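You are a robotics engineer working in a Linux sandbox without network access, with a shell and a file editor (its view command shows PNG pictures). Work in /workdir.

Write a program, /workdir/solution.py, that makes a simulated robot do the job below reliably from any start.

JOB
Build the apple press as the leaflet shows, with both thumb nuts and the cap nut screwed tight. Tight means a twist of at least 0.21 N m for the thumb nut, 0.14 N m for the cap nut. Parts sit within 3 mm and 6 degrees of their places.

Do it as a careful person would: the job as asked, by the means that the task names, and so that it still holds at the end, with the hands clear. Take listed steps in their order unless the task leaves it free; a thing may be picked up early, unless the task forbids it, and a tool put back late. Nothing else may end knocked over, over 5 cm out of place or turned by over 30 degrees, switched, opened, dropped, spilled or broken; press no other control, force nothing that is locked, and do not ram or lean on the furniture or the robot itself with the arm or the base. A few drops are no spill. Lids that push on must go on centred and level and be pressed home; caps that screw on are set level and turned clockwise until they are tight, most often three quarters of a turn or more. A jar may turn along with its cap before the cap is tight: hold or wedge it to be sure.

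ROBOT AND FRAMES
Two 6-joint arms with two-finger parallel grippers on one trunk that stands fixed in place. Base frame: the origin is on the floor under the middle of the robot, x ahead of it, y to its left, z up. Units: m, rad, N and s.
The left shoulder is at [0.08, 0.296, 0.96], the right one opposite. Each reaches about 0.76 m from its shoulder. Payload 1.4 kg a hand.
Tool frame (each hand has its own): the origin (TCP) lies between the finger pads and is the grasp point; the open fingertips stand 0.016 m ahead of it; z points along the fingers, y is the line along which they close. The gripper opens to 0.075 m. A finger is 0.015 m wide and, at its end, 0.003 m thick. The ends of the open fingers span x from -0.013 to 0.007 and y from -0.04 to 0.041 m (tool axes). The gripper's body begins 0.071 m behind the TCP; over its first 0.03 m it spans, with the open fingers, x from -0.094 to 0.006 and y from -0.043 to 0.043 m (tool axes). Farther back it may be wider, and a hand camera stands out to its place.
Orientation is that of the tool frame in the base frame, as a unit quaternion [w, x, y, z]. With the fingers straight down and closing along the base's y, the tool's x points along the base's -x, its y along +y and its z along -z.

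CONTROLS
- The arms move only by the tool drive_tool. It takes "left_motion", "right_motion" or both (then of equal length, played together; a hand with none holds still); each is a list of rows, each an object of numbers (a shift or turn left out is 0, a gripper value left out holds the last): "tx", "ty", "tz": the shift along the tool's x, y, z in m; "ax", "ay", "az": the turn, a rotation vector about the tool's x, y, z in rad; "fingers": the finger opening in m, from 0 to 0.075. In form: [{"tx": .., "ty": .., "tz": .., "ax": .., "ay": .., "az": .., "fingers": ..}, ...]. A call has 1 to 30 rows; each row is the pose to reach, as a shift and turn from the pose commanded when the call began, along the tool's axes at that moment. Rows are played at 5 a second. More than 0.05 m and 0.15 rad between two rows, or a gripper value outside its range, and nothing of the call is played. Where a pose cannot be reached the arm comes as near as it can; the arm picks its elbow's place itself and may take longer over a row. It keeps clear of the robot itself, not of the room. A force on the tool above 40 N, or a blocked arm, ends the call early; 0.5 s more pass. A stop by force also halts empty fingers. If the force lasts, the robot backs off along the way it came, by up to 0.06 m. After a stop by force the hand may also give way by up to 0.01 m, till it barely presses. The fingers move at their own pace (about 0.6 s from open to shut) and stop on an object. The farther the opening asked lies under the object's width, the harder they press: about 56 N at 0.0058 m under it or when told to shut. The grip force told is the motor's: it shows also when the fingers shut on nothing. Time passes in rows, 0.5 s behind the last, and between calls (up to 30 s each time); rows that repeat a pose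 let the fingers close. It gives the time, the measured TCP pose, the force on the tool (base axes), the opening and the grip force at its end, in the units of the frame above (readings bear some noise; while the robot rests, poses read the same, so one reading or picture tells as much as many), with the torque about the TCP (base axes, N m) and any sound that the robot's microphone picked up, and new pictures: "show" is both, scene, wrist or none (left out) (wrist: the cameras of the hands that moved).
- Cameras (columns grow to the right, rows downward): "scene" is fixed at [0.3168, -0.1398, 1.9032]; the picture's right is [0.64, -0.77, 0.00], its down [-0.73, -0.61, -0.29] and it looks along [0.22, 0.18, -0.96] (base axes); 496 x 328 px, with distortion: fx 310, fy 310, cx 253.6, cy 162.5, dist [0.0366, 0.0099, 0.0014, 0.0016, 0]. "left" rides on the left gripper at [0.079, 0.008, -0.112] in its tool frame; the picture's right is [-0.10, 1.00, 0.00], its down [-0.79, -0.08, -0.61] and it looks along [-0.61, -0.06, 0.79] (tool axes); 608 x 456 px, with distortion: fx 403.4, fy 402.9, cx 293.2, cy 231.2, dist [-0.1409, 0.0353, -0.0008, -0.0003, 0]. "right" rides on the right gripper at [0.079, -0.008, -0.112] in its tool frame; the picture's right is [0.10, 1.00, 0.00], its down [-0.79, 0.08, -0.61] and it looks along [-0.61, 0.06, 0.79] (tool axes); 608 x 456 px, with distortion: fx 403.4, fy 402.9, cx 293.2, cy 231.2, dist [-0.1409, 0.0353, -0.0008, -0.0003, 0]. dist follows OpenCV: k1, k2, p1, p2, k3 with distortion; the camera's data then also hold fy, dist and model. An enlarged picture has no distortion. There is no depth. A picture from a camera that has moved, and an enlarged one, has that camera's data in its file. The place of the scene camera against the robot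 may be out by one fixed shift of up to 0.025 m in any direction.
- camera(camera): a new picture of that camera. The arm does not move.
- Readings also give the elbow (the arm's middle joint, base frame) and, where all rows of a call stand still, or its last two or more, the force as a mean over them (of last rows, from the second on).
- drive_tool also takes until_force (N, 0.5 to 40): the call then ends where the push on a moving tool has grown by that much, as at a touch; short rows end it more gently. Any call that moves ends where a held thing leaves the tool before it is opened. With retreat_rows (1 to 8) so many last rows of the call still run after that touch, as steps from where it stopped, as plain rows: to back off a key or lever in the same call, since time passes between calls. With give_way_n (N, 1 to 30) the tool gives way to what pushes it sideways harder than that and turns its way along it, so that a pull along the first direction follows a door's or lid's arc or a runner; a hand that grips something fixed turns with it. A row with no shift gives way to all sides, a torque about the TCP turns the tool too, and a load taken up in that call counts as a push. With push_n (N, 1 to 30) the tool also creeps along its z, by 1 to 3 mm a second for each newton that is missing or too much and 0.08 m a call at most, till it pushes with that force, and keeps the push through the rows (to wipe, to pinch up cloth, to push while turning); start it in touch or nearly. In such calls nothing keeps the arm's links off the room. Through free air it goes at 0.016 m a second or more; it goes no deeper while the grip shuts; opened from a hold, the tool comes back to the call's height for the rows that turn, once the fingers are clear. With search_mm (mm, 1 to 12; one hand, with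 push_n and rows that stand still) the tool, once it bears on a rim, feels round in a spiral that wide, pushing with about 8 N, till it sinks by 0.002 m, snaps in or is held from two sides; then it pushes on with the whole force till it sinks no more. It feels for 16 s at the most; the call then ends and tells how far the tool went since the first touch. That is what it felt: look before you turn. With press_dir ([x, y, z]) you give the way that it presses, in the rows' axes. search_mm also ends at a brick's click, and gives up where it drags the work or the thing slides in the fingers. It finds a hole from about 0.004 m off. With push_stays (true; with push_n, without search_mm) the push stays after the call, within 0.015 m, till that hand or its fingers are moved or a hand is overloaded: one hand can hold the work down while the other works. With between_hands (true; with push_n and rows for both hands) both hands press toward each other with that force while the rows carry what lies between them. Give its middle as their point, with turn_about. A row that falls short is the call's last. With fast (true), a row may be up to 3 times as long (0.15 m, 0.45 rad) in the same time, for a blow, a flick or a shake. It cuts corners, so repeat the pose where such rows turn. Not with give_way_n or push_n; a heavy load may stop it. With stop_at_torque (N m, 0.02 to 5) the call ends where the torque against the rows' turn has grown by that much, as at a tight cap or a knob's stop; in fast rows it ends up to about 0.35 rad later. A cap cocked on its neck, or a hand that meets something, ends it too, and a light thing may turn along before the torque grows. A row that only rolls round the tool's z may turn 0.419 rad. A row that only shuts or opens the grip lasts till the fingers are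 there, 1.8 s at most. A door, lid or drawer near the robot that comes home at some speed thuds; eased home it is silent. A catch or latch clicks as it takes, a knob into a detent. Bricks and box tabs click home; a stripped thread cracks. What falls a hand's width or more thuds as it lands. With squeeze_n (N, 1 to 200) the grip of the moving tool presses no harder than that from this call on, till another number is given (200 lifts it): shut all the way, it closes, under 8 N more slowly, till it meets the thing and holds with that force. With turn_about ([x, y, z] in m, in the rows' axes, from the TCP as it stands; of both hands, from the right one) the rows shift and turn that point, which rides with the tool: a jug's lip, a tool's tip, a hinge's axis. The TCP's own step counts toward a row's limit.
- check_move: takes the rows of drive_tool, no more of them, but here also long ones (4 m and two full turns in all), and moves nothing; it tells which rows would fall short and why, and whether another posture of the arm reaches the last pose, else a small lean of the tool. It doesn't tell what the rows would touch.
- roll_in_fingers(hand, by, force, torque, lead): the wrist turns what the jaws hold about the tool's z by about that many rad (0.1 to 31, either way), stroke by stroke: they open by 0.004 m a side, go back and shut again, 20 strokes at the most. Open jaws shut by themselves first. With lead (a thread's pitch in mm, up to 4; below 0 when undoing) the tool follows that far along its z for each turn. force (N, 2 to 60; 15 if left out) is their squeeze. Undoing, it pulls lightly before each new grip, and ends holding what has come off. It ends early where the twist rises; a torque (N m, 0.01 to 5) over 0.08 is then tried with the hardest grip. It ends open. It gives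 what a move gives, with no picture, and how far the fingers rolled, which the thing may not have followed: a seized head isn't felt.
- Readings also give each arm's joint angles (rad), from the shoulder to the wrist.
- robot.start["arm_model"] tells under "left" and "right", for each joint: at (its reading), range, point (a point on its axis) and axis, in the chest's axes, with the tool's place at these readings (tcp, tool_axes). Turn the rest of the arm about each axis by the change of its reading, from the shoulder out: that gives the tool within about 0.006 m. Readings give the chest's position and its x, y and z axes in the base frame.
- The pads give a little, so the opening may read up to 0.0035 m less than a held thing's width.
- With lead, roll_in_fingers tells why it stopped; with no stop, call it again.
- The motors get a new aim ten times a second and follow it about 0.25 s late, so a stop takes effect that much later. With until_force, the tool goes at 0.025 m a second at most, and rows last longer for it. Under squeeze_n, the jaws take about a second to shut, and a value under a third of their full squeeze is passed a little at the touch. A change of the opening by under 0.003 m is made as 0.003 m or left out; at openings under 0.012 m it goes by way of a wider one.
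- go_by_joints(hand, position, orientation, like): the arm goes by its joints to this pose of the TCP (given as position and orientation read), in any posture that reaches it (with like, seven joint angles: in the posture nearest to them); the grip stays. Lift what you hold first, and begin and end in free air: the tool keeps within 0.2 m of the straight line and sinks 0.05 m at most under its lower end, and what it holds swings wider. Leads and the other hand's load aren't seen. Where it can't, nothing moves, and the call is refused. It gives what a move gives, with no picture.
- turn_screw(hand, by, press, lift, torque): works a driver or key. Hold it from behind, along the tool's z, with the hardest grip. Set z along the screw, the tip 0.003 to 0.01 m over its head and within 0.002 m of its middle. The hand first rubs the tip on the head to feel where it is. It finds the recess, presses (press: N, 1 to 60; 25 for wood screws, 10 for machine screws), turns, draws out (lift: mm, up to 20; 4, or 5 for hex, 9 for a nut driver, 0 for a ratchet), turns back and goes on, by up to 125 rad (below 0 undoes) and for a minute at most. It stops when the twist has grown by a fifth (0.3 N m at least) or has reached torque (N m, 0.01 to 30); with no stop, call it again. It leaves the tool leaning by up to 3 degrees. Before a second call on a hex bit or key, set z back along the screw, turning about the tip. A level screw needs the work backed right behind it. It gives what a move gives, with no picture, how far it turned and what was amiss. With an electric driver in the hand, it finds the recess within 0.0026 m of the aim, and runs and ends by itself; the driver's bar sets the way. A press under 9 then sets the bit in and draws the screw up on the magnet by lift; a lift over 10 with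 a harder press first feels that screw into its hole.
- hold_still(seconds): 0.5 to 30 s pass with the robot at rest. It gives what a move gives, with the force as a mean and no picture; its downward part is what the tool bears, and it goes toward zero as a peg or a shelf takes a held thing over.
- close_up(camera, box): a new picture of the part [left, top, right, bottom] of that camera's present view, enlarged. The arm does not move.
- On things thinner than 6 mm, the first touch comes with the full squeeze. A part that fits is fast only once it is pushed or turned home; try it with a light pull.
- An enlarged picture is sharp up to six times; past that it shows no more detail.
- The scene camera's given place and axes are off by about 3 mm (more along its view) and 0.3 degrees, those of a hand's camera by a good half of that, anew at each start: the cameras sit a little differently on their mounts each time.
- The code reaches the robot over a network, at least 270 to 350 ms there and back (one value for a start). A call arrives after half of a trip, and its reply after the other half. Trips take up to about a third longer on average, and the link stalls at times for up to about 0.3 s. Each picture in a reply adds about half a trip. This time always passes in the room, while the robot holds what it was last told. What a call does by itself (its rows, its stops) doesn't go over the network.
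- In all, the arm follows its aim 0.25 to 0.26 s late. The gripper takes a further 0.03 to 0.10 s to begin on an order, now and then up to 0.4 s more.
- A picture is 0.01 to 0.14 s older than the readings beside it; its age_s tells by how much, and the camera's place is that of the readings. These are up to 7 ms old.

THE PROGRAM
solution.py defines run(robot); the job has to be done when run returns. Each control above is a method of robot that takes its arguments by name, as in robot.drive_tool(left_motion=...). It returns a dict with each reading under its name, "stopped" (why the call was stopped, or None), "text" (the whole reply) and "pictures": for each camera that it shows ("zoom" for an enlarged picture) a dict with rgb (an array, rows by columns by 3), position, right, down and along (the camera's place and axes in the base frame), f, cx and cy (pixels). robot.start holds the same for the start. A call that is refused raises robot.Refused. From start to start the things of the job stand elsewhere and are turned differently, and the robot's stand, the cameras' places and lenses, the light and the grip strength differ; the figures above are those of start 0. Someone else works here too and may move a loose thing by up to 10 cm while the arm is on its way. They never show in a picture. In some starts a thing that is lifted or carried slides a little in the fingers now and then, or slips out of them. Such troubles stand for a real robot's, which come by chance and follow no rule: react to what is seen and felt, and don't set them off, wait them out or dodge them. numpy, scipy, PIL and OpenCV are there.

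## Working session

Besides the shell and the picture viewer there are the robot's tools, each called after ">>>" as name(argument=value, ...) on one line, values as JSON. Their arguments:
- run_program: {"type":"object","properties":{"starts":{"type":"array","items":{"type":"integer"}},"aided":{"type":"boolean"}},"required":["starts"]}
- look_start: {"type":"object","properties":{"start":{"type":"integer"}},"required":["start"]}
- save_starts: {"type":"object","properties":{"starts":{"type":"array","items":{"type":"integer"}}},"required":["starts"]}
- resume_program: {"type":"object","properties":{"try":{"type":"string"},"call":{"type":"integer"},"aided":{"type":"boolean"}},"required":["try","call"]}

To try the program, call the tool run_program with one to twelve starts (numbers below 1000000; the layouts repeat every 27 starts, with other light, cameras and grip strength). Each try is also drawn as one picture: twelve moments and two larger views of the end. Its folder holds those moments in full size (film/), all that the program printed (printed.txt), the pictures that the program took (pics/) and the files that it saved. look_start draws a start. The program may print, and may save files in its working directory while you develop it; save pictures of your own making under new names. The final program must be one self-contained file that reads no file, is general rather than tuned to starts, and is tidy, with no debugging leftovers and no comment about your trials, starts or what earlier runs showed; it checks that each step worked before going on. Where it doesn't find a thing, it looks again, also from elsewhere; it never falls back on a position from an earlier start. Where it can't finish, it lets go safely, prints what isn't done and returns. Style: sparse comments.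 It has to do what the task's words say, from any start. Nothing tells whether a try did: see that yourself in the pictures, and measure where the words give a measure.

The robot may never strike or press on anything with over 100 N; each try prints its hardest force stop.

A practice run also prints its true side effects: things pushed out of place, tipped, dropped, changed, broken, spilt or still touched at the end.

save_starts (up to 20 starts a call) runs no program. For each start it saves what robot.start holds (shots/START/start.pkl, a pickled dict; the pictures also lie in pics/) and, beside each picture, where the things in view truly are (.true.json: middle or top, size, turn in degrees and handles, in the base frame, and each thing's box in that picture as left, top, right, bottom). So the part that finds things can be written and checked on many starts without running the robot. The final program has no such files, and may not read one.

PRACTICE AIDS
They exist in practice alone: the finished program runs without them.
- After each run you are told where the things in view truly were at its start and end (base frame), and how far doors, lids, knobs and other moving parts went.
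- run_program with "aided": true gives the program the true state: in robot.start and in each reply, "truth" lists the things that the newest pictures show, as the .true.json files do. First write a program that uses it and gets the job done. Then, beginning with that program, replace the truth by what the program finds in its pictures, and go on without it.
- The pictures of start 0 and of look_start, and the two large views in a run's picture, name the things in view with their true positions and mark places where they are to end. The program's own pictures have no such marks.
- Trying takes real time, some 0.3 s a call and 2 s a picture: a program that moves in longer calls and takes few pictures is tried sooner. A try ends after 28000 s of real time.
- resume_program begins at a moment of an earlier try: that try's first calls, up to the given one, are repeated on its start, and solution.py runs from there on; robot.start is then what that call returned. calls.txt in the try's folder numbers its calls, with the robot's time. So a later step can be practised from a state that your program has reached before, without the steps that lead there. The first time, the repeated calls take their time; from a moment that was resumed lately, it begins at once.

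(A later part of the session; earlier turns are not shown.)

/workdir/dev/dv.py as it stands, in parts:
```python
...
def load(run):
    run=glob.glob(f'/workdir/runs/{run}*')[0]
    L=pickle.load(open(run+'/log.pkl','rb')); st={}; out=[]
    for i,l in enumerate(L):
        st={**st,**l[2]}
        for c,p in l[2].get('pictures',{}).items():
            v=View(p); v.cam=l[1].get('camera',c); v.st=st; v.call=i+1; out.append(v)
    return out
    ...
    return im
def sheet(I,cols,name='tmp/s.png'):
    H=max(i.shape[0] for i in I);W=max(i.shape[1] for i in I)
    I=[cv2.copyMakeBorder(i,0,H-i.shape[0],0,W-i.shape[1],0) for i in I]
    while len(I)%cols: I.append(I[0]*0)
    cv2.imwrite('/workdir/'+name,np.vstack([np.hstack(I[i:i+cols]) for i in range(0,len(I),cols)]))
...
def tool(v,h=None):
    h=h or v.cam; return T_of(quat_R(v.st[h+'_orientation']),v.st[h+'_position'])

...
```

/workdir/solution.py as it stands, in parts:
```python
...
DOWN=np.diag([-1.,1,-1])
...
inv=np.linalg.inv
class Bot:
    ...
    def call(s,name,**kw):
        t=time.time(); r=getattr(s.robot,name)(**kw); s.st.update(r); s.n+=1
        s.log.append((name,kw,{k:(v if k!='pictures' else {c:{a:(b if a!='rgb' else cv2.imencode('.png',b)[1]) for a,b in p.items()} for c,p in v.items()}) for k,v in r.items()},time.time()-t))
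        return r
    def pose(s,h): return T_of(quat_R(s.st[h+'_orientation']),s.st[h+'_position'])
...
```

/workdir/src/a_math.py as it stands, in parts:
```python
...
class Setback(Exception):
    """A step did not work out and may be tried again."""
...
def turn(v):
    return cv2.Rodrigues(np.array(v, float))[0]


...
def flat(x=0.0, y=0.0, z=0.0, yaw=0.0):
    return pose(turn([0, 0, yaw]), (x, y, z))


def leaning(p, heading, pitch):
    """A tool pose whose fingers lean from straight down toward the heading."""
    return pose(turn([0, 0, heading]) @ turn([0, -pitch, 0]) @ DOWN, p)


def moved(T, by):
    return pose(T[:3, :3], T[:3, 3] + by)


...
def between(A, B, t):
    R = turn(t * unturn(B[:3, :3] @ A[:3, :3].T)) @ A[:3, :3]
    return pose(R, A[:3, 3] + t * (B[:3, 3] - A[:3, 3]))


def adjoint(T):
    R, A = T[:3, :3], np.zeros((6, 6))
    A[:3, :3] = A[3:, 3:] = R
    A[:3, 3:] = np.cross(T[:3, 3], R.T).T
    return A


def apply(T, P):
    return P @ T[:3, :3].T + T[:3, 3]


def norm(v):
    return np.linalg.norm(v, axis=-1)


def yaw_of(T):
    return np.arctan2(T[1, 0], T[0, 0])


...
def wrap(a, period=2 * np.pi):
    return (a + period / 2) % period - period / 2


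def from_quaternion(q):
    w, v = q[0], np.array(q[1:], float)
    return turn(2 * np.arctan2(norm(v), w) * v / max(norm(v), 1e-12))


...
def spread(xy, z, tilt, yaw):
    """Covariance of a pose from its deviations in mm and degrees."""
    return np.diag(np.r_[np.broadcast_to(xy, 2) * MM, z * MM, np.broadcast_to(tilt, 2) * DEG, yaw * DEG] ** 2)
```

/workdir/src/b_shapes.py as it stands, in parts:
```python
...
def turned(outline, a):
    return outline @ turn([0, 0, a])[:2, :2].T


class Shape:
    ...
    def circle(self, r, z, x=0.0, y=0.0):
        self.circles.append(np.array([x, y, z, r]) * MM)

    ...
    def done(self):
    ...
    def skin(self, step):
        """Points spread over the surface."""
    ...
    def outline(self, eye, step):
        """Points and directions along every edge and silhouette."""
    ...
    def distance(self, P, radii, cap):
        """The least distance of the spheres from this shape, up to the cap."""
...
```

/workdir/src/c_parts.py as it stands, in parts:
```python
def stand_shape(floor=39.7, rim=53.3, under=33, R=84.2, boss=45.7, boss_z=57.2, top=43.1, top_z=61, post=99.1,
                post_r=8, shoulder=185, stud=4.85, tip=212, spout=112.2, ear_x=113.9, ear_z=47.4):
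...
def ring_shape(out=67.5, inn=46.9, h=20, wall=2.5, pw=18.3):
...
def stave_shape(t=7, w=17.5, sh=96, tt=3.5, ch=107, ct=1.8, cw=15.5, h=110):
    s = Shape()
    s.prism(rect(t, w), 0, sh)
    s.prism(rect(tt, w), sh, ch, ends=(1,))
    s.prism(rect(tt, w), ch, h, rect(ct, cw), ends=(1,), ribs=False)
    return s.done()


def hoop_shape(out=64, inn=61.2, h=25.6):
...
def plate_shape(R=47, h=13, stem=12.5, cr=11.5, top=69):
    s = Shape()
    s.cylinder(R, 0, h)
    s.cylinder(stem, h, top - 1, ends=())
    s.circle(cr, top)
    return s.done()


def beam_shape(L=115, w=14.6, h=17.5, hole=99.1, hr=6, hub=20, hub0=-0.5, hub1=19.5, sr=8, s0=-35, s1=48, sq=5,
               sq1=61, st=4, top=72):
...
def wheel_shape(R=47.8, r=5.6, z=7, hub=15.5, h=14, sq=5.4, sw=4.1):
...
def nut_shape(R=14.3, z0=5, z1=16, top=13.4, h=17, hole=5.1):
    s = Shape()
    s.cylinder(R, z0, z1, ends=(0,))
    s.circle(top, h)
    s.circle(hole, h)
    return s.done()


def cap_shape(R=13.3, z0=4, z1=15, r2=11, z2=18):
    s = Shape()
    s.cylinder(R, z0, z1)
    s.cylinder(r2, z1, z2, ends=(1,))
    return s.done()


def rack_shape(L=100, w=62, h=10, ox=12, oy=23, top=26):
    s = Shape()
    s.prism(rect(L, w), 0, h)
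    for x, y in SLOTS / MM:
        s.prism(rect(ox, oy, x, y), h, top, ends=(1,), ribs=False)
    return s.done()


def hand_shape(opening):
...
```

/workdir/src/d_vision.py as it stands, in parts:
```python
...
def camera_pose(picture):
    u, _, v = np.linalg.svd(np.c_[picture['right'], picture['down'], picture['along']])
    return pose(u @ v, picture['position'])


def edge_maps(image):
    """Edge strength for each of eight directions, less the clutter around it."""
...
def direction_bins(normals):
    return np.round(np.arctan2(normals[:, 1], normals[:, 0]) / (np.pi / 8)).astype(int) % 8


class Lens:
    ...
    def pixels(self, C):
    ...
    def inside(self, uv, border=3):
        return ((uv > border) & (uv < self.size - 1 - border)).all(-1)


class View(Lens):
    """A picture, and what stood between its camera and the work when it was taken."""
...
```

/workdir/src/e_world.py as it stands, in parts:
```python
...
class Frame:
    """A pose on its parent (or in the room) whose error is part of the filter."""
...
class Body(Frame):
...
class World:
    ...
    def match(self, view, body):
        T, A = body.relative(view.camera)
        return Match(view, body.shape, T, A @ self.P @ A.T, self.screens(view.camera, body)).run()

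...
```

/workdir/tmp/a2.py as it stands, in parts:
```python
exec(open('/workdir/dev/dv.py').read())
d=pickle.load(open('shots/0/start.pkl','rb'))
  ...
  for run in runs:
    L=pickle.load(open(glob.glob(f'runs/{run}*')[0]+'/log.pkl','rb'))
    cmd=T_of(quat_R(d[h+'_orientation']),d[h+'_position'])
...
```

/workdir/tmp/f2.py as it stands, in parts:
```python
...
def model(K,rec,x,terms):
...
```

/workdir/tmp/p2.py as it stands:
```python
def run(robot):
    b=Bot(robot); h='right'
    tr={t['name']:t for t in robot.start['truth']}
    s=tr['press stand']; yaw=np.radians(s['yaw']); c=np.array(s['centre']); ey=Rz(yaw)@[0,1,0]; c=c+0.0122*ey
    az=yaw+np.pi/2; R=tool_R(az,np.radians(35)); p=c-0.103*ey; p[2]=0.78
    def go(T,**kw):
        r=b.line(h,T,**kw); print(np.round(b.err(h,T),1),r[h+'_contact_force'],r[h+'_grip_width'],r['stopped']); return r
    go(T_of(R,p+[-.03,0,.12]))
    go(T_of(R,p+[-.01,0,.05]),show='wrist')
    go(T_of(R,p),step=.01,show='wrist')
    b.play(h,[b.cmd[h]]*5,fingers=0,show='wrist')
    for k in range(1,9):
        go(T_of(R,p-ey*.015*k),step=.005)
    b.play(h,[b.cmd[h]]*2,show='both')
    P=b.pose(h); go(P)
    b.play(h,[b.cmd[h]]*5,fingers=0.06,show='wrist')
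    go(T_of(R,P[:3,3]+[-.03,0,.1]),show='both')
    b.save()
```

```bash
cd /workdir && df -h . | tail -1 && cat > src/f_arm.py <<'EOF'
# ---------------------------------------------------------------- the arms

JOINTS = [0, 1, 3, 4, 5, 6]
STIFFNESS = np.array([80, 80, 80, 20, 10, 10.0])
FRICTION = np.array([6, 20, 12.5, 15, 10, 9.5]) * 1e-3
BACKLASH = np.array([3.8, 1.4, 0.4, 0.3, 1.2, 1.2]) * 1e-3
WANDER = np.array([0.8, 0.8, 0.8, 1.0, 1.0, 1.0]) * 1e-3
STRAIGHT_ELBOW = 0.24
OPEN = 75 * MM
HANDS = {}


def hand(opening):
    key = int(round(opening / MM))
    if key not in HANDS:
        HANDS[key] = hand_shape(key)
    return HANDS[key]


class Linkage:
    """Closed-form kinematics; links in the arm's plane are complex numbers."""

    def __init__(self, model, chest):
        q, self.range = np.array(model['at'])[JOINTS], np.array(model['range'])[JOINTS]
        self.range[2, 0] = STRAIGHT_ELBOW + 0.1
        points = np.array(model['point'])[JOINTS] + chest
        self.foot, plane = points[0], turn([0, 0, -q[0]])
        points, axis = (points - self.foot) @ plane, np.array(model['axis'])[JOINTS[4]] @ plane
        points[4] += axis * ((points[5] - points[4]) @ axis)
        c = points[:, 0] + 1j * points[:, 2]
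        self.shoulder, self.links = c[1], np.diff(c[1:5]) * np.exp(1j * np.cumsum(q[1:4]))
        self.start = pose(np.array(model['tool_axes']).T, np.array(model['tcp']) + chest)
        self.tool = (self.start[:3, 3] - self.foot - plane @ (points[4] * [1, 0, 1])) @ self.start[:3, :3]

    def forward(self, q):
        """The tool's pose from the foot, and each joint's point and axis."""
        plane, pitch = turn([0, 0, -q[0]]), np.cumsum(q[1:4])
        c = np.cumsum(np.r_[0, self.shoulder, self.links * np.exp(-1j * pitch), 0])
        points = np.c_[c.real, np.zeros(6), c.imag] @ plane.T
        R = plane @ turn([0, pitch[2] - np.pi, 0]) @ turn([q[4] - np.pi / 2, 0, 0])
        axes = np.array([-UP, plane[:, 1], plane[:, 1], plane[:, 1], R[:, 0], R[:, 2]])
        R = R @ turn([0, 0, q[5]]) @ DOWN
        return pose(R, points[5] + R @ self.tool), points, axes

    def inverse(self, T):
        """Joint angles for a pose from the foot, and by how far it is out of reach."""
        wrist = T[:3, 3] - T[:3, :3] @ self.tool
        heading = np.arctan2(wrist[1], wrist[0])
        M = turn([0, 0, -heading]) @ T[:3, :3] @ DOWN
        pitch = np.pi + np.arctan2(M[0, 2], M[2, 2])
        upper, fore, neck = self.links
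        span = np.hypot(wrist[0], wrist[1]) + 1j * wrist[2] - neck * np.exp(-1j * pitch) - self.shoulder
        bend = np.arccos(np.clip((abs(span) ** 2 - abs(upper) ** 2 - abs(fore) ** 2) / (2 * abs(upper * fore)), -1, 1))
        elbow = bend + np.angle(fore / upper)
        shoulder = np.angle((upper + fore * np.exp(-1j * elbow)) / span)
        q = [-heading, shoulder, elbow, pitch - shoulder - elbow, np.arccos(np.clip(M[1, 2], -1, 1)),
             np.arctan2(M[1, 0], M[1, 1])]
        return np.array(q), max(abs(span) - abs(upper) - abs(fore), 0)


class Arm(Frame):
    """An arm's calibration, and moves that allow for its friction, play and softness."""

    def __init__(self, world, robot, side):
        start = robot.start
        self.world, self.robot, self.side, self.parent = world, robot, side, None
        self.sign = 1 if side == 'left' else -1
        self.linkage = Linkage(start['arm_model'][side], np.array(start['chest position']))
        self.offsets, self.wander = np.zeros(6), np.zeros(6)
        self.base, self.end = pose(p=self.linkage.foot), pose()
        sd = np.r_[[0.025, 0.035, 0.035, 0.035, 0.025, 0.03], WANDER, [4 * MM] * 3, [0.01] * 3, [3 * MM] * 3, [0.02] * 3]
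        self.states = world.add(self, np.diag(sd ** 2))
        picture = start['pictures'][side]
        self.mount = inv(self.linkage.start) @ camera_pose(picture)
        self.camera = Frame(world, self, self.mount, spread(1.7, 1.7, 0.25, 0.25))
        self.camera.name, self.camera.lens = side, Lens(picture)
        self.hand = Body(world, side + ' hand', hand(OPEN), self, pose(), np.zeros((6, 6)))
        self.q, self.play, self.drive = None, np.zeros(6), np.zeros(6)
        self.friction, self.bias = FRICTION.copy(), np.zeros(6)
        self.doubt = np.array([np.diag([(0.25 * f) ** 2, (0.3 * f) ** 2]) for f in FRICTION])
        self.held = None
        self.take_readings(start)
        self.command = self.q.copy()
        world.arms.append(self)

    # -- where it is

    @property
    def angles(self):
        return self.q - BACKLASH * self.play

    @property
    def T(self):
        return self.place(self.angles)

    def place(self, q):
        return self.base @ self.linkage.forward(q + self.offsets + self.wander)[0] @ self.end

    def solve(self, T):
        """Joint angles for a true pose, and how much room they leave to the limits."""
        q, short = self.linkage.inverse(inv(self.base) @ T @ inv(self.end))
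        q = q - self.offsets - self.wander
        room = min((q - self.linkage.range[:, 0]).min(), (self.linkage.range[:, 1] - q).min())
        return q, min(room, -10 * short) if short else room

    def jacobian(self):
        T, points, axes = self.linkage.forward(self.angles + self.offsets + self.wander)
        T = T @ self.end
        joints = np.c_[np.cross(axes, T[:3, 3] - points) @ T[:3, :3], axes @ T[:3, :3]].T
        J = np.zeros((6, len(self.world.P)))
        J[:, self.states] = np.c_[joints, joints, adjoint(inv(T)), np.eye(6)]
        return J

    def correct(self, dx):
        self.offsets, self.wander = self.offsets + dx[:6], self.wander + dx[6:12]
        self.base, self.end = self.base @ exp(dx[12:18]), self.end @ exp(dx[18:])

    def forget(self, share):
        """Part of the small error that the calibration cannot explain is drawn anew."""
        i, keep, P = slice(self.states.start + 6, self.states.start + 12), np.sqrt(1 - share), self.world.P
        self.wander = self.wander * keep
        P[i] *= keep
        P[:, i] *= keep
        P[i, i] += share * np.diag(WANDER ** 2)

    def balls(self, q=None):
        """Spheres that cover the arm behind the gripper's body."""
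        T, points, _ = self.linkage.forward((self.angles if q is None else q) + self.offsets)
        wrist = apply(T @ self.end, np.array([[-44, 0, -100], [-44, 0, -135], [82, 0, -118], [50, 0, -112]]) * MM)
        links = np.vstack([np.linspace(points[k], points[k + 1], 5)[1:] for k in (1, 2)])
        centres = np.vstack([wrist, links, points[4], points[4] + 0.04 * (T[:3, :3] @ [-1, 0, 0])])
        return apply(self.base, centres), np.r_[32, 32, 18, 8, [42] * 8, 38, 34] * MM

    def take_pose(self, T):
        q = self.linkage.inverse(moved(T, -self.linkage.foot))[0]
        if self.q is not None:
            self.play = np.clip(self.play + (q - self.q) / BACKLASH, -1, 1)
        self.q = q

    def take_readings(self, reply):
        self.take_pose(pose(from_quaternion(reply[self.side + '_orientation']), reply[self.side + '_position']))
        self.width = reply[self.side + '_grip_width']
        self.hand.shape = hand(self.width)

    # -- moving

    def give(self, q, force, point, torque=(0, 0, 0)):
        """How far the joints must be led for the hand to exert a force at a point of the tool."""
        T, points, axes = self.linkage.forward(q + self.offsets)
        return (np.cross(axes, apply(T, point) - points) @ force + axes @ np.array(torque, float)) / STIFFNESS

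    def follow(self, path, fingers=None, lead=None, hold=2, free=True, **options):
        """Plays joint angles row by row; lead is added to press on something."""
        last, run, commands = self.angles, np.zeros(6), []
        for k, q in enumerate(path):
            step, last = q - last, q
            self.drive = np.clip(self.drive + step / 0.0015, -1, 1)
            run = np.where(run * step < 0, 0, run) + step
            command = q + (BACKLASH + self.friction) * self.drive + self.bias
            if self.held:
                command += self.give(q, 9.81 * self.held.mass * UP, apply(self.held.rel, self.held.shape.centre))
            commands.append(command if lead is None else command + lead[k])
        travel = np.abs(np.diff([self.angles] + list(path), axis=0)).sum()
        reply = self.send(commands + commands[-1:] * hold, fingers, options)
        sure = np.abs(run) > 0.015
        self.forget(1 - np.exp(-travel / 0.5) * 0.85)
        if free and not reply['stopped']:
            self.play = np.where(sure, self.drive, self.play)
            self.learn(sure, path[-1] - self.angles, travel)
        return reply

    def learn(self, sure, miss, travel):
        """Tracks each joint's friction and sag from how far it fell short."""
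        for j in range(6):
            P, h = self.doubt[j], np.array([self.drive[j], 1.0])
            P += np.diag([0.01, 0.03]) ** 2 * FRICTION[j] ** 2 * (1 + 4 * travel)
            if sure[j] and abs(miss[j]) < 2 * FRICTION[j]:
                gain = P @ h / (h @ P @ h + (0.001 + 0.15 * FRICTION[j]) ** 2)
                self.friction[j] += gain[0] * miss[j]
                self.bias[j] += gain[1] * miss[j]
                P -= np.outer(gain, h @ P)

    def send(self, commands, fingers, options):
        rows, low, high = [], *self.linkage.range.T
        for q in commands:
            last, q = rows[-1] if rows else self.command, np.clip(q, low - 0.02, high)
            step = log(inv(self.linkage.forward(last)[0]) @ self.linkage.forward(q)[0])
            n = int(max(norm(step[:3]) / 0.047, norm(step[3:]) / 0.14)) + 1
            rows += list(np.linspace(last, q, n + 1)[1:])
        for i in range(0, len(rows), 30):
            origin = inv(self.linkage.forward(self.command)[0])
            motion = [dict(zip(('tx', 'ty', 'tz', 'ax', 'ay', 'az'),
                               map(float, log(origin @ self.linkage.forward(q)[0])))) for q in rows[i:i + 30]]
            for row, opening in zip(motion, [] if fingers is None else np.broadcast_to(fingers, len(rows))[i:]):
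                row['fingers'] = float(opening)
            reply = self.robot.drive_tool(**{self.side + '_motion': motion}, **options)
            self.command = rows[i:i + 30][-1]
            self.take_readings(reply)
            if reply['stopped']:
                self.command = self.q.copy()
                break
        return reply

    def timed(self, waypoints, speed=1.0):
        """Rows along the waypoints, with rounded corners and a soft start and stop."""
        def cost(Q):
            T = [self.linkage.forward(q)[0] for q in Q]
            steps = np.array([log(inv(A) @ B) for A, B in zip(T, T[1:])])
            return np.max([norm(steps[:, :3]) / 0.04, norm(steps[:, 3:]) / 0.12,
                           np.abs(np.diff(Q, axis=0)).max(1) / 0.15], 0) + 1e-6

        def resample(Q, at):
            along = np.r_[0, np.cumsum(cost(Q))]
            return np.array([np.interp(at(along[-1]), along, column) for column in Q.T]).T

        def profile(length):
            n = int(np.ceil(min(length / speed + 2.5, np.sqrt(10 * length / speed) + 9 * (length > 2.5 * speed))))
            k = np.arange(n) + 0.5
            v = np.minimum(np.minimum(k, n - k) / 2.5, 1)
            return length * np.cumsum(v) / v.sum()

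        Q = resample(np.array(waypoints), lambda length: np.linspace(0, length, int(2 * length) + 6))
        for _ in range(3):
            Q[1:-1] = (Q[:-2] + 2 * Q[1:-1] + Q[2:]) / 4
        return resample(Q, profile)

    def line(self, goal, speed=0.4):
        n = int(norm(goal[:3, 3] - self.T[:3, 3]) / 0.01) + 2
        solved = [self.solve(between(self.T, goal, t)) for t in np.linspace(0, 1, n)]
        if min(room for _, room in solved[1:]) < -0.02:
            raise Setback('out of reach')
        return self.timed([q for q, _ in solved], speed)

    def glide(self, goal, speed=0.4, **options):
        return self.follow(self.line(goal, speed), **options)

    def grip(self, opening, rows=4, **options):
        return self.send([self.command] * rows, opening, options)

    # -- keeping clear

    def clearance(self, q, opening=None, ignore=(), cap=0.03, held=None):
        """The least gap between this arm, with what it holds, and everything else."""
        T, shape = self.place(q), self.hand.shape if opening is None else hand(opening)
        centres, radii = self.balls(q)
        P = [apply(T, shape.skin(7 * MM))]
        if held is None and self.held:
            held = self.held.shape, self.held.rel
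        if held:
            P.append(apply(T @ held[1], held[0].skin(9 * MM)))
        P = np.vstack(P)
        P, sizes = np.vstack([P, centres]), np.r_[np.zeros(len(P)), radii]
        gap = min(cap, (P[:, 2] - sizes).min() - self.world.floor)
        low, high = (P - sizes[:, None]).min(0), (P + sizes[:, None]).max(0)
        other = self.other
        for body in self.world.bodies + [other.hand]:
            if body is not self.held and body not in ignore:
                B = body.T
                middle = apply(B, body.shape.centre)
                extra = 0.025 if body is other.hand or body is other.held else 0
                if norm(np.clip(middle, low, high) - middle) < body.shape.radius + cap + extra:
                    near = norm(P - middle) < body.shape.radius + cap + extra + sizes
                    gap = min(gap, body.shape.distance(apply(inv(B), P[near]), sizes[near] + extra, cap))
        centres, radii = other.balls()
        P, sizes = np.vstack([P[:-14:6], P[-14:]]), np.r_[sizes[:-14:6], sizes[-14:]]
        return min(gap, (norm(P[:, None] - centres) - sizes[:, None] - radii).min() - 0.03)

    @property
    def other(self):
        return self.world.arms[self.world.arms[0] is self]

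    def raised(self, q, height, back=0.0):
        """The same hand higher up, drawn in as far as the reach demands."""
        T = self.place(q)
        inward = (self.linkage.foot - T[:3, 3]) * [1, 1, 0]
        for pull in back + np.arange(0, 0.2, 0.02):
            new, room = self.solve(moved(T, height * UP + pull * inward / norm(inward)))
            if room > 0.02:
                return new
        return q - [0, 2 * height, 0, 0, 0, 0]

    def route(self, goal, opening=None, margin=0.018):
        start = self.angles
        ends = [(self.place(q), max(self.clearance(q, opening), -0.004) - 0.003) for q in (start, goal)]
        z = np.array([T[2, 3] for T, _ in ends])

        def free(path):
            Q = np.vstack([start, path])
            Q = np.vstack([Q[1:-1], (Q[1:] + Q[:-1]) / 2])
            for q in Q[np.random.default_rng(0).permutation(len(Q))]:
                p = self.place(q)[:3, 3]
                need = min([margin] + [gap + 0.12 * max(norm(p - T[:3, 3]) - 0.03, 0) for T, gap in ends])
                if self.clearance(q, opening, cap=margin + MM) < need:
                    return False
            return True

        plans = [[start, goal]]
        for back in (0, 0.06, 0.14):
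            for extra in (0, 0.03, 0.06, 0.1, 0.15, 0.2):
                heights = z.max() + extra - z
                plans.append([start, self.raised(start, heights[0], back), self.raised(goal, heights[1], back), goal])
                if back:
                    plans.append([start, self.raised(start, heights[0])] + plans[-1][1:3]
                                 + [self.raised(goal, heights[1]), goal])
        plans.sort(key=lambda plan: np.abs(np.diff(plan, axis=0)).max(1).sum())
        for plan in plans:
            path = self.timed(plan)
            if free(path):
                return path
        raise Setback('no free way')

    def travel(self, goal, fingers=None):
        q, room = self.solve(goal)
        if room < 0:
            raise Setback('out of reach')
        return self.follow(self.route(q, max(fingers or 0, self.width)), fingers)


EOF
cat > src/g_see.py <<'EOF'
# ---------------------------------------------------------------- looking

class Eyes:
    """Takes pictures and folds what they show into the estimate."""

    def __init__(self, world, robot):
        self.world, self.robot = world, robot
        picture = robot.start['pictures']['scene']
        self.scene = Frame(world, None, camera_pose(picture), spread(13, 13, 0.35, 0.35))
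        self.scene.name, self.scene.lens = 'scene', Lens(picture)

    def shoot(self, camera, points=None, border=15):
        """A picture, enlarged as far as the points still fit in."""
        lens, picture = camera.lens, None
        if points is not None:
            uv = np.clip(lens.pixels(apply(inv(camera.T), np.array(points))), 0, lens.size)
            share = np.clip(((np.ptp(uv, axis=0) + 2 * border) / lens.size).max(), 0.22, 1)
            if share < 0.85:
                size = share * lens.size
                corner = np.clip((uv.min(0) + uv.max(0) - size) / 2, 1, lens.size - size - 1)
                box = [int(round(c)) for c in np.r_[corner, corner + size]]
                picture = self.robot.close_up(camera=camera.name, box=box)['pictures']['zoom']
        picture = picture or self.robot.camera(camera=camera.name)['pictures'][camera.name]
        arm = camera.parent
        if arm:
            arm.take_pose(camera_pose(picture) @ inv(arm.mount))
            arm.forget(0.05)
        return View(picture, camera)

    def look(self, camera, bodies, points=None, border=15):
        view = self.shoot(camera, points, border)
        return [self.world.observe(view, body) for body in bodies]


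def viewpoint(arm, target, distance, heading, steep, roll=0.0):
    """The tool pose from which the camera has the target in front of the fingers."""
    sight = leaning((0, 0, 0), heading, steep)[:3, 2]
    T = pose(turn(roll * sight)) @ leaning((0, 0, 0), heading, steep - 25 * DEG)
    return moved(T, target - distance * sight - apply(T, arm.mount[:3, 3]))


def corners(body):
    return apply(body.T, body.shape.corners)


EOF
cat > dev/wrap.py <<'EOF'


# ---- development only
import pickle, time, sys, types, traceback
np.set_printoptions(precision=3, suppress=True, linewidth=170)
_m = types.ModuleType('sol'); _m.__dict__.update(globals()); sys.modules['sol'] = _m
LOG = []
class Recorder:
    def __init__(self, robot):
        self.__dict__.update(robot=robot, start=robot.start, Refused=robot.Refused, n=0, t=0, truth={})
        LOG.append(('start', {}, self.pack(robot.start), 0))
    def pack(self, r):
        return {k: (v if k != 'pictures' else {c: {a: (b if a != 'rgb' else cv2.imencode('.png', b, [16, 1])[1]) for a, b in p.items()} for c, p in v.items()}) for k, v in r.items()}
    def __getattr__(self, name):
        def call(**kw):
            t = time.time()
            try: r = getattr(self.robot, name)(**kw)
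            except self.Refused as e:
                self.n += 1; LOG.append((name, kw, {'refused': str(e)}, 0)); print('REFUSED', name, e); raise
            self.n += 1; self.t = r.get('time_s', self.t)
            LOG.append((name, kw, self.pack(r), time.time() - t))
            extra = [l for l in r['text'].split('\n') if not l.startswith(('left', 'right', 'time_s', 'chest', 'truth'))] if name not in ('camera', 'close_up') else []
            if r.get('stopped') or extra: print(f'  [{self.n}] {name}:', r.get('stopped'), '|'.join(extra)[:300])
            return r
        return call
    def __reduce__(self): return (_same_robot, ())
def _same_robot(): return _m.ROBOT
_m._same_robot = _same_robot; _m.Recorder = Recorder
def note(*a): print(f'[{_m.ROBOT.n}] {_m.ROBOT.t:.0f}s', *a, flush=True)
def mmdeg(T): return np.round(log(T) / np.r_[[MM] * 3, [DEG] * 3], 1).tolist()
def checkpoint(obj, name):
    for sh in list(HANDS.values()): pass
    pickle.dump(obj, open(f'ck_{_m.ROBOT.n:04d}_{name}.pkl', 'wb'))
MOVES = []
_follow = Arm.follow
def follow(self, path, *a, **k):
    q0 = self.angles.copy(); r = _follow(self, path, *a, **k)
    MOVES.append(dict(n=_m.ROBOT.n, side=self.side, q0=q0, path=np.array(path), cmd=self.command.copy(), q=self.q.copy(), ang=self.angles, drive=self.drive.copy(), fr=self.friction.copy(), bias=self.bias.copy(), held=self.held and self.held.name, free=k.get('free', True), miss=log(inv(self.place(path[-1])) @ self.T), dp=self.T[:3, 3] - self.place(path[-1])[:3, 3]))
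    return r
Arm.follow = follow
_observe = World.observe
HOOK = None
def observe(self, view, body, *a, **k):
    t = time.process_time(); m = _observe(self, view, body, *a, **k)
    note(f'  see {view.camera.name} f{view.f[0]:.0f} {body.name}: n={m.count} q={m.quality:.2f} s={m.surprise:.1f}', 'ok' if m.good else 'BAD', mmdeg(inv(m.prior) @ m.T), f'{time.process_time() - t:.2f}s')
    if HOOK: HOOK(self, view, body, m)
    return m
World.observe = observe
_run = run
def run(robot):
    _m.ROBOT = Recorder(robot)
    try:
        _run(_m.ROBOT)
    finally:
        if not getattr(robot, 'fake', False): pickle.dump((LOG, MOVES), open('log.pkl', 'wb'))
EOF
cat > build.sh <<'EOF'
#!/bin/bash
# build.sh [extra files]: development build; build.sh final: the program alone
cd /workdir
if [ "$1" = final ]; then cat src/*.py | grep -v '# dev$' > solution.py; else (echo "__name__='sol'"; cat src/*.py "$@" dev/wrap.py) > solution.py; fi
python -c "import ast;ast.parse(open('/workdir/solution.py').read())"
EOF
chmod +x build.sh
cat > dev/off.py <<'EOF'
# offline helpers: exec this after building
import glob, os, json
__name__ = 'sol'
exec(compile(open('/workdir/solution.py').read(), '/workdir/solution.py', 'exec'))
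def rundir(run): return sorted(glob.glob(f'/workdir/runs/{run}*'))[0]
def unpack(r):
    r = dict(r)
    if 'pictures' in r: r['pictures'] = {c: {**p, 'rgb': cv2.imdecode(p['rgb'], 1)} for c, p in r['pictures'].items()}
    return r
class Done(BaseException): pass
class Fake:
    fake = True
    class Refused(Exception): pass
    def __init__(self, run, stop=10**9):
        self.L, self.M = pickle.load(open(rundir(run) + '/log.pkl', 'rb')); self.start = unpack(self.L[0][2]); self.i = 0; self.stop = stop
    def __getattr__(self, name):
        def call(**kw):
            self.i += 1
            if self.i >= len(self.L) or self.i > self.stop: raise Done()
            n, _, r, _ = self.L[self.i]
            if (n in ('camera', 'close_up')) != (name in ('camera', 'close_up')): print('DIVERGED at', self.i, n, name); raise Done()
            if 'refused' in r: raise self.Refused(r['refused'])
            r = unpack(r)
            if r.get('pictures'): p = list(r['pictures'].values())[0]; r['pictures'] = {k: p for k in ('zoom', 'left', 'right', 'scene')}
            return r
        return call
def replay(run_, stop=10**9):
    try: run(Fake(run_, stop))
    except Done: pass
def canvas(view, sc=1.0, gam=0.7):
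    im = (255 * (view.rgb[:, :, ::-1] / 255.) ** gam).astype(np.uint8)
    return cv2.resize(im, None, fx=sc, fy=sc, interpolation=cv2.INTER_CUBIC if sc >= 1 else cv2.INTER_AREA)
def draw(im, m, sc=1.0, col=(0, 255, 0), T=None):
    if not hasattr(m, 'P'): return im
    for u in m.view.pixels(apply(m.T if T is None else T, m.P)): cv2.circle(im, tuple(np.round(((u + .5) * sc - .5) * 16).astype(int)), 11, col, -1, cv2.LINE_AA, 4)
    return im
def sheet(I, cols, name='tmp/s.png'):
    H = max(i.shape[0] for i in I); W = max(i.shape[1] for i in I)
    I = [cv2.copyMakeBorder(i, 0, H - i.shape[0], 0, W - i.shape[1], 0) for i in I]
    while len(I) % cols: I.append(I[0] * 0)
    cv2.imwrite('/workdir/' + name, np.vstack([np.hstack(I[i:i + cols]) for i in range(0, len(I), cols)]))
def truth_of(s):
    T = {}
    for c in ('scene', 'left', 'right'):
        for t in json.load(open(f'/workdir/shots/{s % 27}/pics/000_{c}.true.json'))['things']: T.setdefault(t['name'], set()).add((*t['centre'], t['yaw']))
    return T
class Shot:
    def __init__(self, s): self.start = pickle.load(open(f'/workdir/shots/{s}/start.pkl', 'rb'))
EOF
cat > tmp/p4.py <<'EOF'
def run(robot):
    pass
EOF
./build.sh tmp/p4.py && cat > tmp/t1.py <<'EOF'
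exec(open('/workdir/dev/off.py').read())
r=Shot(0); w=World(); w.floor=TABLE; L=Arm(w,r,'left'); R=Arm(w,r,'right'); e=Eyes(w,r)
print(L.linkage.links,L.linkage.tool,L.linkage.shoulder,L.linkage.foot); print(L.q,r.start['left_joint angles'],mmdeg(inv(L.linkage.start)@L.T),L.mount)
q=np.array([.3,.5,1.2,.7,1.1,.6]); print(L.solve(L.place(q)))
J=L.jacobian(); T0=L.T
for k in (0,3,4,13,16,20,22):
    dx=np.zeros(len(w.P)); dx[k]=1e-3; w.correct(dx); print(np.abs(log(inv(T0)@L.T)/1e-3-J[:,k]).max()); w.correct(-dx)
t=time.time(); st=Body(w,'stand',stand_shape(),None,flat(.578,.017,TABLE,-90*DEG),spread(3,.2,.1,2)); w.bodies.append(st); print(time.time()-t)
t=time.time(); print(len(hand(.075).skin(.007)),time.time()-t)
g=L.solve(leaning([.55,.0,.9],-.5,.6))[0]
t=time.time(); print(L.clearance(g),time.time()-t)
t=time.time(); p=L.route(g); print(len(p),time.time()-t)
_m.ROBOT=types.SimpleNamespace(n=0,t=0)
v=View(r.start['pictures']['scene'],e.scene); m=w.observe(v,st)
for s in range(27):
    d=Shot(s).start['pictures']['scene']; print(np.round(d['position'],2),end='')
EOF
python tmp/t1.py
```

```text
/dev/vda        252G  1.8G   80G   3% /
[-0.  +0.264j -0.06+0.245j  0.  +0.074j] [ 0.044 -0.     0.166] (0.020026223887238816+0.04090000000000005j) [0.06  0.3   0.919]
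[0.182 0.099 1.653 1.385 1.58  0.18 ] [0.182, 0.098, 0.0, 1.655, 1.384, 1.58, 0.18] [-0.0, 0.0, 0.0, 0.0, 0.1, 0.0] [[-0.098 -0.787 -0.61   0.078]
 [ 0.995 -0.078 -0.06   0.008]
 [-0.    -0.613  0.79  -0.112]
 [ 0.     0.     0.     1.   ]]
(array([0.3, 0.5, 1.2, 0.7, 1.1, 0.6]), np.float64(0.8358900000000002))
0.00012524194893565044
0.00012016576201543533
8.313610452288962e-05
2.758383799150721e-14
0.0001254432847019593
5.551115123125783e-14
7.831402193403392e-12
0.015289783477783203
1134 0.01316380500793457
0.03 0.0060198307037353516
12 0.12997126579284668
[0] 0s   see scene f310 stand: n=228 q=0.72 s=2.1 ok [2.3, -2.2, -24.3, -0.1, -0.4, 0.6] 0.14s
[ 0.32 -0.14  1.9 ][0.27 0.71 1.59][0.54 0.79 1.57][0.42 0.83 1.4 ][0.14 0.01 2.25][0.24 0.1  1.91][ 0.19 -0.24  1.87][0.28 0.05 1.92][ 0.28 -0.22  1.93][0.27 0.89 1.41][ 0.02 -0.3   2.17][0.35 0.83 1.54][0.43 0.79 1.4 ][0.18 0.05 1.89][0.18 0.28 2.22][ 0.33 -0.32  1.88][0.13 0.06 1.89][0.32 0.09 1.95][0.22 0.04 1.92][0.33 0.01 1.94][ 0.35 -0.15  1.94][ 0.12 -0.25  1.86][0.36 0.6  1.75][ 0.25 -0.09  1.93][ 0.2  -0.01  1.91][ 0.28 -0.14  1.93][ 0.16 -0.01  2.26]
```

```bash
cd /workdir && cat > src/h_find.py <<'EOF'
class Kind:
    """What is known of a sort of part: the yaws that it may have, and where it may lie."""

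    def __init__(self, name, shape, levels, yaws, area, mass=0.0, foot=0.0):
        self.name, self.shape, self.mass, self.foot = name, shape, mass, foot * MM
        self.levels, self.yaws, self.area = np.array(levels) * MM, np.array(yaws) * DEG, np.array(area)


def loaded_rack():
    s = rack_shape()
    stave = stave_shape()
    s.lines, s.circles = list(s.lines), []
    for x, y in SLOTS:
        s.lines += list(stave.lines + [x, y, 10 * MM])
        s.hulls += [H + [x, y, 10 * MM] for H in stave.hulls]
    return s.done()


LEFT, RIGHT = (0.28, 0.84, 0.0, 0.52), (0.28, 0.82, -0.6, 0.08)
STAND = Kind('stand', stand_shape(), (53.3, 61, 47.4), range(-135, -44, 6), (0.42, 0.78, -0.2, 0.2))
RACK = Kind('rack', loaded_rack(), (10, 106, 117), range(-135, -44, 3), LEFT)
BEAM = Kind('beam', beam_shape(), (0, 17.5), range(-180, 0, 3), LEFT, 0.4, 50)
RING = Kind('ring', ring_shape(), (20,), range(0, 45, 5), RIGHT, 0.25)
HOOP = Kind('hoop', hoop_shape(), (0, 25.6), range(0, 45, 5), RIGHT, 0.15)
PLATE = Kind('plate', plate_shape(), (13, 69), [0], RIGHT, 0.1)
WHEEL = Kind('wheel', wheel_shape(), (7, 13), range(0, 90, 9), RIGHT, 0.15)
NUT = Kind('thumb nut', nut_shape(), (17,), [0], RIGHT, 0.04)
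CAP = Kind('cap nut', cap_shape(), (4, 15, 18), [0], RIGHT, 0.04)
STAVE = Kind('stave', stave_shape(), (), [], LEFT, 0.04, 10)


def proposals(view, kind, area, count):
    """Likely poses on the table, found in the picture as if seen from straight above."""
    cell = (1.2 if kind.shape.radius < 0.03 else 2) * MM
    P, D = kind.shape.outline(UP * 100, 2.5 * cell)
    pad = int(norm(P[:, :2]).max() / cell) + 2
    nx, ny = int((area[1] - area[0]) / cell), int((area[3] - area[2]) / cell)
    x, y = np.meshgrid(area[0] + (np.arange(nx + 2 * pad) - pad) * cell, area[2] + (np.arange(ny + 2 * pad) - pad) * cell)
    score, total = np.zeros((len(kind.yaws), ny, nx), np.float32), 0
    for z in kind.levels:
        C = apply(inv(view.camera.T), np.dstack([x, y, np.full_like(x, TABLE + kind.foot + z)]))
        uv = view.pixels(C).astype(np.float32)
        maps = edge_maps(cv2.remap(view.image, uv[..., 0], uv[..., 1], cv2.INTER_LINEAR,
                                   borderMode=cv2.BORDER_REPLICATE)) * view.inside(uv, 0)
        i = np.flatnonzero((np.abs(P[:, 2] - z) < 0.3 * MM) & (np.abs(D[:, 2]) < 0.1))
        i = i[::len(i) // 110 + 1]
        total += len(i)
        for layer, yaw in zip(score, kind.yaws):
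            cells = np.round(turned(P[i, :2], yaw) / cell).astype(int) + pad
            for (u, v), k in zip(cells, direction_bins(turned(D[i, :2], yaw + np.pi / 2))):
                layer += maps[k, v:v + ny, u:u + nx]
    best, found = score.max(0), []
    for _ in range(count):
        v, u = np.unravel_index(best.argmax(), best.shape)
        found.append((best[v, u] / total, flat(area[0] + u * cell, area[2] + v * cell, TABLE + kind.foot,
                                               kind.yaws[score[:, v, u].argmax()])))
        cv2.circle(best, (int(u), int(v)), int(0.012 / cell), -1e3, -1)
    return found


EOF
./build.sh tmp/p4.py && cat > tmp/t2.py <<'EOF'
exec(open('/workdir/dev/off.py').read())
_m.ROBOT=types.SimpleNamespace(n=0,t=0)
for s in range(27):
    r=Shot(s); w=World(); w.floor=TABLE; L=Arm(w,r,'left'); R=Arm(w,r,'right'); e=Eyes(w,r)
    v=View(r.start['pictures']['scene'],e.scene); tr=list(truth_of(s)['press stand'])[0]; t=time.time()
    c=proposals(v,STAND,STAND.area,3); t=time.time()-t
    b=Body(w,'stand',STAND.shape,None,pose(),spread(4,.2,.1,4)); o=''
    for sc,T in c:
        b.put(None,T,spread(4,.2,.1,4)); m=w.match(v,b)
        o+=f' | {sc:.2f} q={m.quality:.2f} n={m.count} d={np.round((T[:2,3]-tr[:2]-[.012,0])*1000)} {np.degrees(yaw_of(T))-tr[3]:.0f}'
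    print(s,f'{t:.2f}',o)
EOF
python tmp/t2.py
```

```text
0 0.30  | 0.24 q=0.72 n=228 d=[-8. -5.] 3 | 0.12 q=0.56 n=235 d=[-18. -15.] 45 | 0.12 q=0.60 n=229 d=[-28. -39.] -39
1 0.25  | 0.22 q=0.71 n=277 d=[-14.   5.] 0 | 0.16 q=0.71 n=276 d=[-50.  27.] 0 | 0.11 q=0.71 n=279 d=[-22.  23.] -18
2 0.25  | 0.20 q=0.72 n=269 d=[ 1. 11.] 1 | 0.12 q=0.70 n=274 d=[-21.  39.] 1 | 0.11 q=0.49 n=234 d=[  57. -141.] 7
3 0.21  | 0.19 q=0.72 n=264 d=[-2. 20.] 1 | 0.12 q=0.72 n=268 d=[-4. 32.] 1 | 0.11 q=0.55 n=264 d=[-16.  40.] 31
4 0.24  | 0.22 q=0.69 n=236 d=[3. 8.] 1 | 0.12 q=0.51 n=222 d=[-29. -14.] 25 | 0.10 q=0.56 n=231 d=[ -7. -26.] -35
5 0.21  | 0.23 q=0.74 n=276 d=[-1.  3.] 1 | 0.14 q=0.44 n=260 d=[   7. -191.] 13 | 0.14 q=0.48 n=257 d=[ -11. -189.] 1
6 0.20  | 0.24 q=0.73 n=223 d=[-8. -1.] 1 | 0.12 q=0.57 n=224 d=[-12. -13.] -47 | 0.12 q=0.72 n=223 d=[-20.  -3.] -5
7 0.20  | 0.23 q=0.76 n=277 d=[-5.  1.] 3 | 0.12 q=0.60 n=266 d=[-17.  -5.] 45 | 0.12 q=0.61 n=265 d=[-15.   9.] 45
8 0.21  | 0.25 q=0.76 n=236 d=[-7.  4.] 2 | 0.13 q=0.62 n=224 d=[-9. -8.] -46 | 0.13 q=0.76 n=235 d=[-21.   2.] -4
9 0.23  | 0.16 q=0.70 n=266 d=[-13.  33.] 1 | 0.11 q=0.70 n=268 d=[-11.  21.] 1 | 0.11 q=0.46 n=241 d=[  17. -111.] 37
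10 0.23  | 0.25 q=0.72 n=219 d=[7. 4.] 0 | 0.14 q=0.57 n=228 d=[-3. -6.] 48 | 0.12 q=0.57 n=223 d=[-5.  8.] -24
11 0.20  | 0.21 q=0.73 n=268 d=[-2. -3.] -3 | 0.12 q=0.51 n=227 d=[  32. -199.] 3 | 0.12 q=0.73 n=270 d=[-38.  27.] -3
12 0.23  | 0.18 q=0.66 n=269 d=[-10.  31.] 2 | 0.11 q=0.48 n=248 d=[  20. -153.] 20 | 0.10 q=0.66 n=272 d=[-18.  51.] 14
13 0.21  | 0.23 q=0.75 n=266 d=[-1. -2.] 2 | 0.11 q=0.61 n=255 d=[ -3. -14.] -28 | 0.11 q=0.55 n=252 d=[ -21. -194.] 8
14 0.25  | 0.20 q=0.68 n=219 d=[-8.  8.] -1 | 0.11 q=0.53 n=237 d=[-4. -4.] -31 | 0.11 q=0.67 n=224 d=[-42.  -6.] 23
15 0.27  | 0.25 q=0.72 n=200 d=[-5. -2.] 0 | 0.14 q=0.72 n=197 d=[ -7. -14.] -18 | 0.12 q=0.73 n=200 d=[-17.  -4.] -6
16 0.24  | 0.23 q=0.74 n=261 d=[ 5. -5.] 0 | 0.12 q=0.75 n=270 d=[-27. -25.] -18 | 0.11 q=0.65 n=261 d=[3. 7.] -30
17 0.24  | 0.23 q=0.77 n=269 d=[-4.  5.] -2 | 0.13 q=0.77 n=270 d=[-18.  -3.] 10 | 0.12 q=0.59 n=261 d=[-8. 17.] 52
18 0.21  | 0.21 q=0.75 n=264 d=[-2. -3.] -1 | 0.12 q=0.74 n=268 d=[-6.  9.] -1 | 0.12 q=0.74 n=266 d=[-38. -19.] -1
19 0.22  | 0.26 q=0.74 n=265 d=[-6.  3.] 1 | 0.11 q=0.64 n=265 d=[-38. -11.] -17 | 0.11 q=0.74 n=266 d=[-4. 15.] 1
20 0.23  | 0.22 q=0.73 n=222 d=[-3.  3.] 0 | 0.12 q=0.57 n=218 d=[-31. -23.] -42 | 0.11 q=0.56 n=221 d=[-13.  -5.] 48
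21 0.22  | 0.25 q=0.75 n=222 d=[-2. -5.] 0 | 0.15 q=0.60 n=223 d=[-12. -15.] 48 | 0.12 q=0.65 n=214 d=[-14.  -1.] -24
22 0.23  | 0.20 q=0.75 n=283 d=[-2.  7.] -3 | 0.12 q=0.58 n=293 d=[ 2. -5.] -45 | 0.12 q=0.74 n=279 d=[-30.   9.] 15
23 0.22  | 0.21 q=0.73 n=227 d=[ 5. -2.] -2 | 0.12 q=0.59 n=225 d=[-29. -22.] 28 | 0.11 q=0.63 n=219 d=[ -9. -34.] -38
24 0.22  | 0.20 q=0.72 n=267 d=[-4.  7.] -3 | 0.13 q=0.59 n=262 d=[-36. -19.] -21 | 0.12 q=0.63 n=268 d=[-0. -5.] 21
25 0.21  | 0.23 q=0.72 n=238 d=[-10.  -8.] 2 | 0.12 q=0.57 n=251 d=[-20. -16.] 44 | 0.10 q=0.57 n=248 d=[-40. -32.] -40
26 0.20  | 0.22 q=0.74 n=236 d=[-8.  7.] 2 | 0.12 q=0.59 n=229 d=[-38. -13.] -40 | 0.11 q=0.75 n=237 d=[-20.   5.] -4
```

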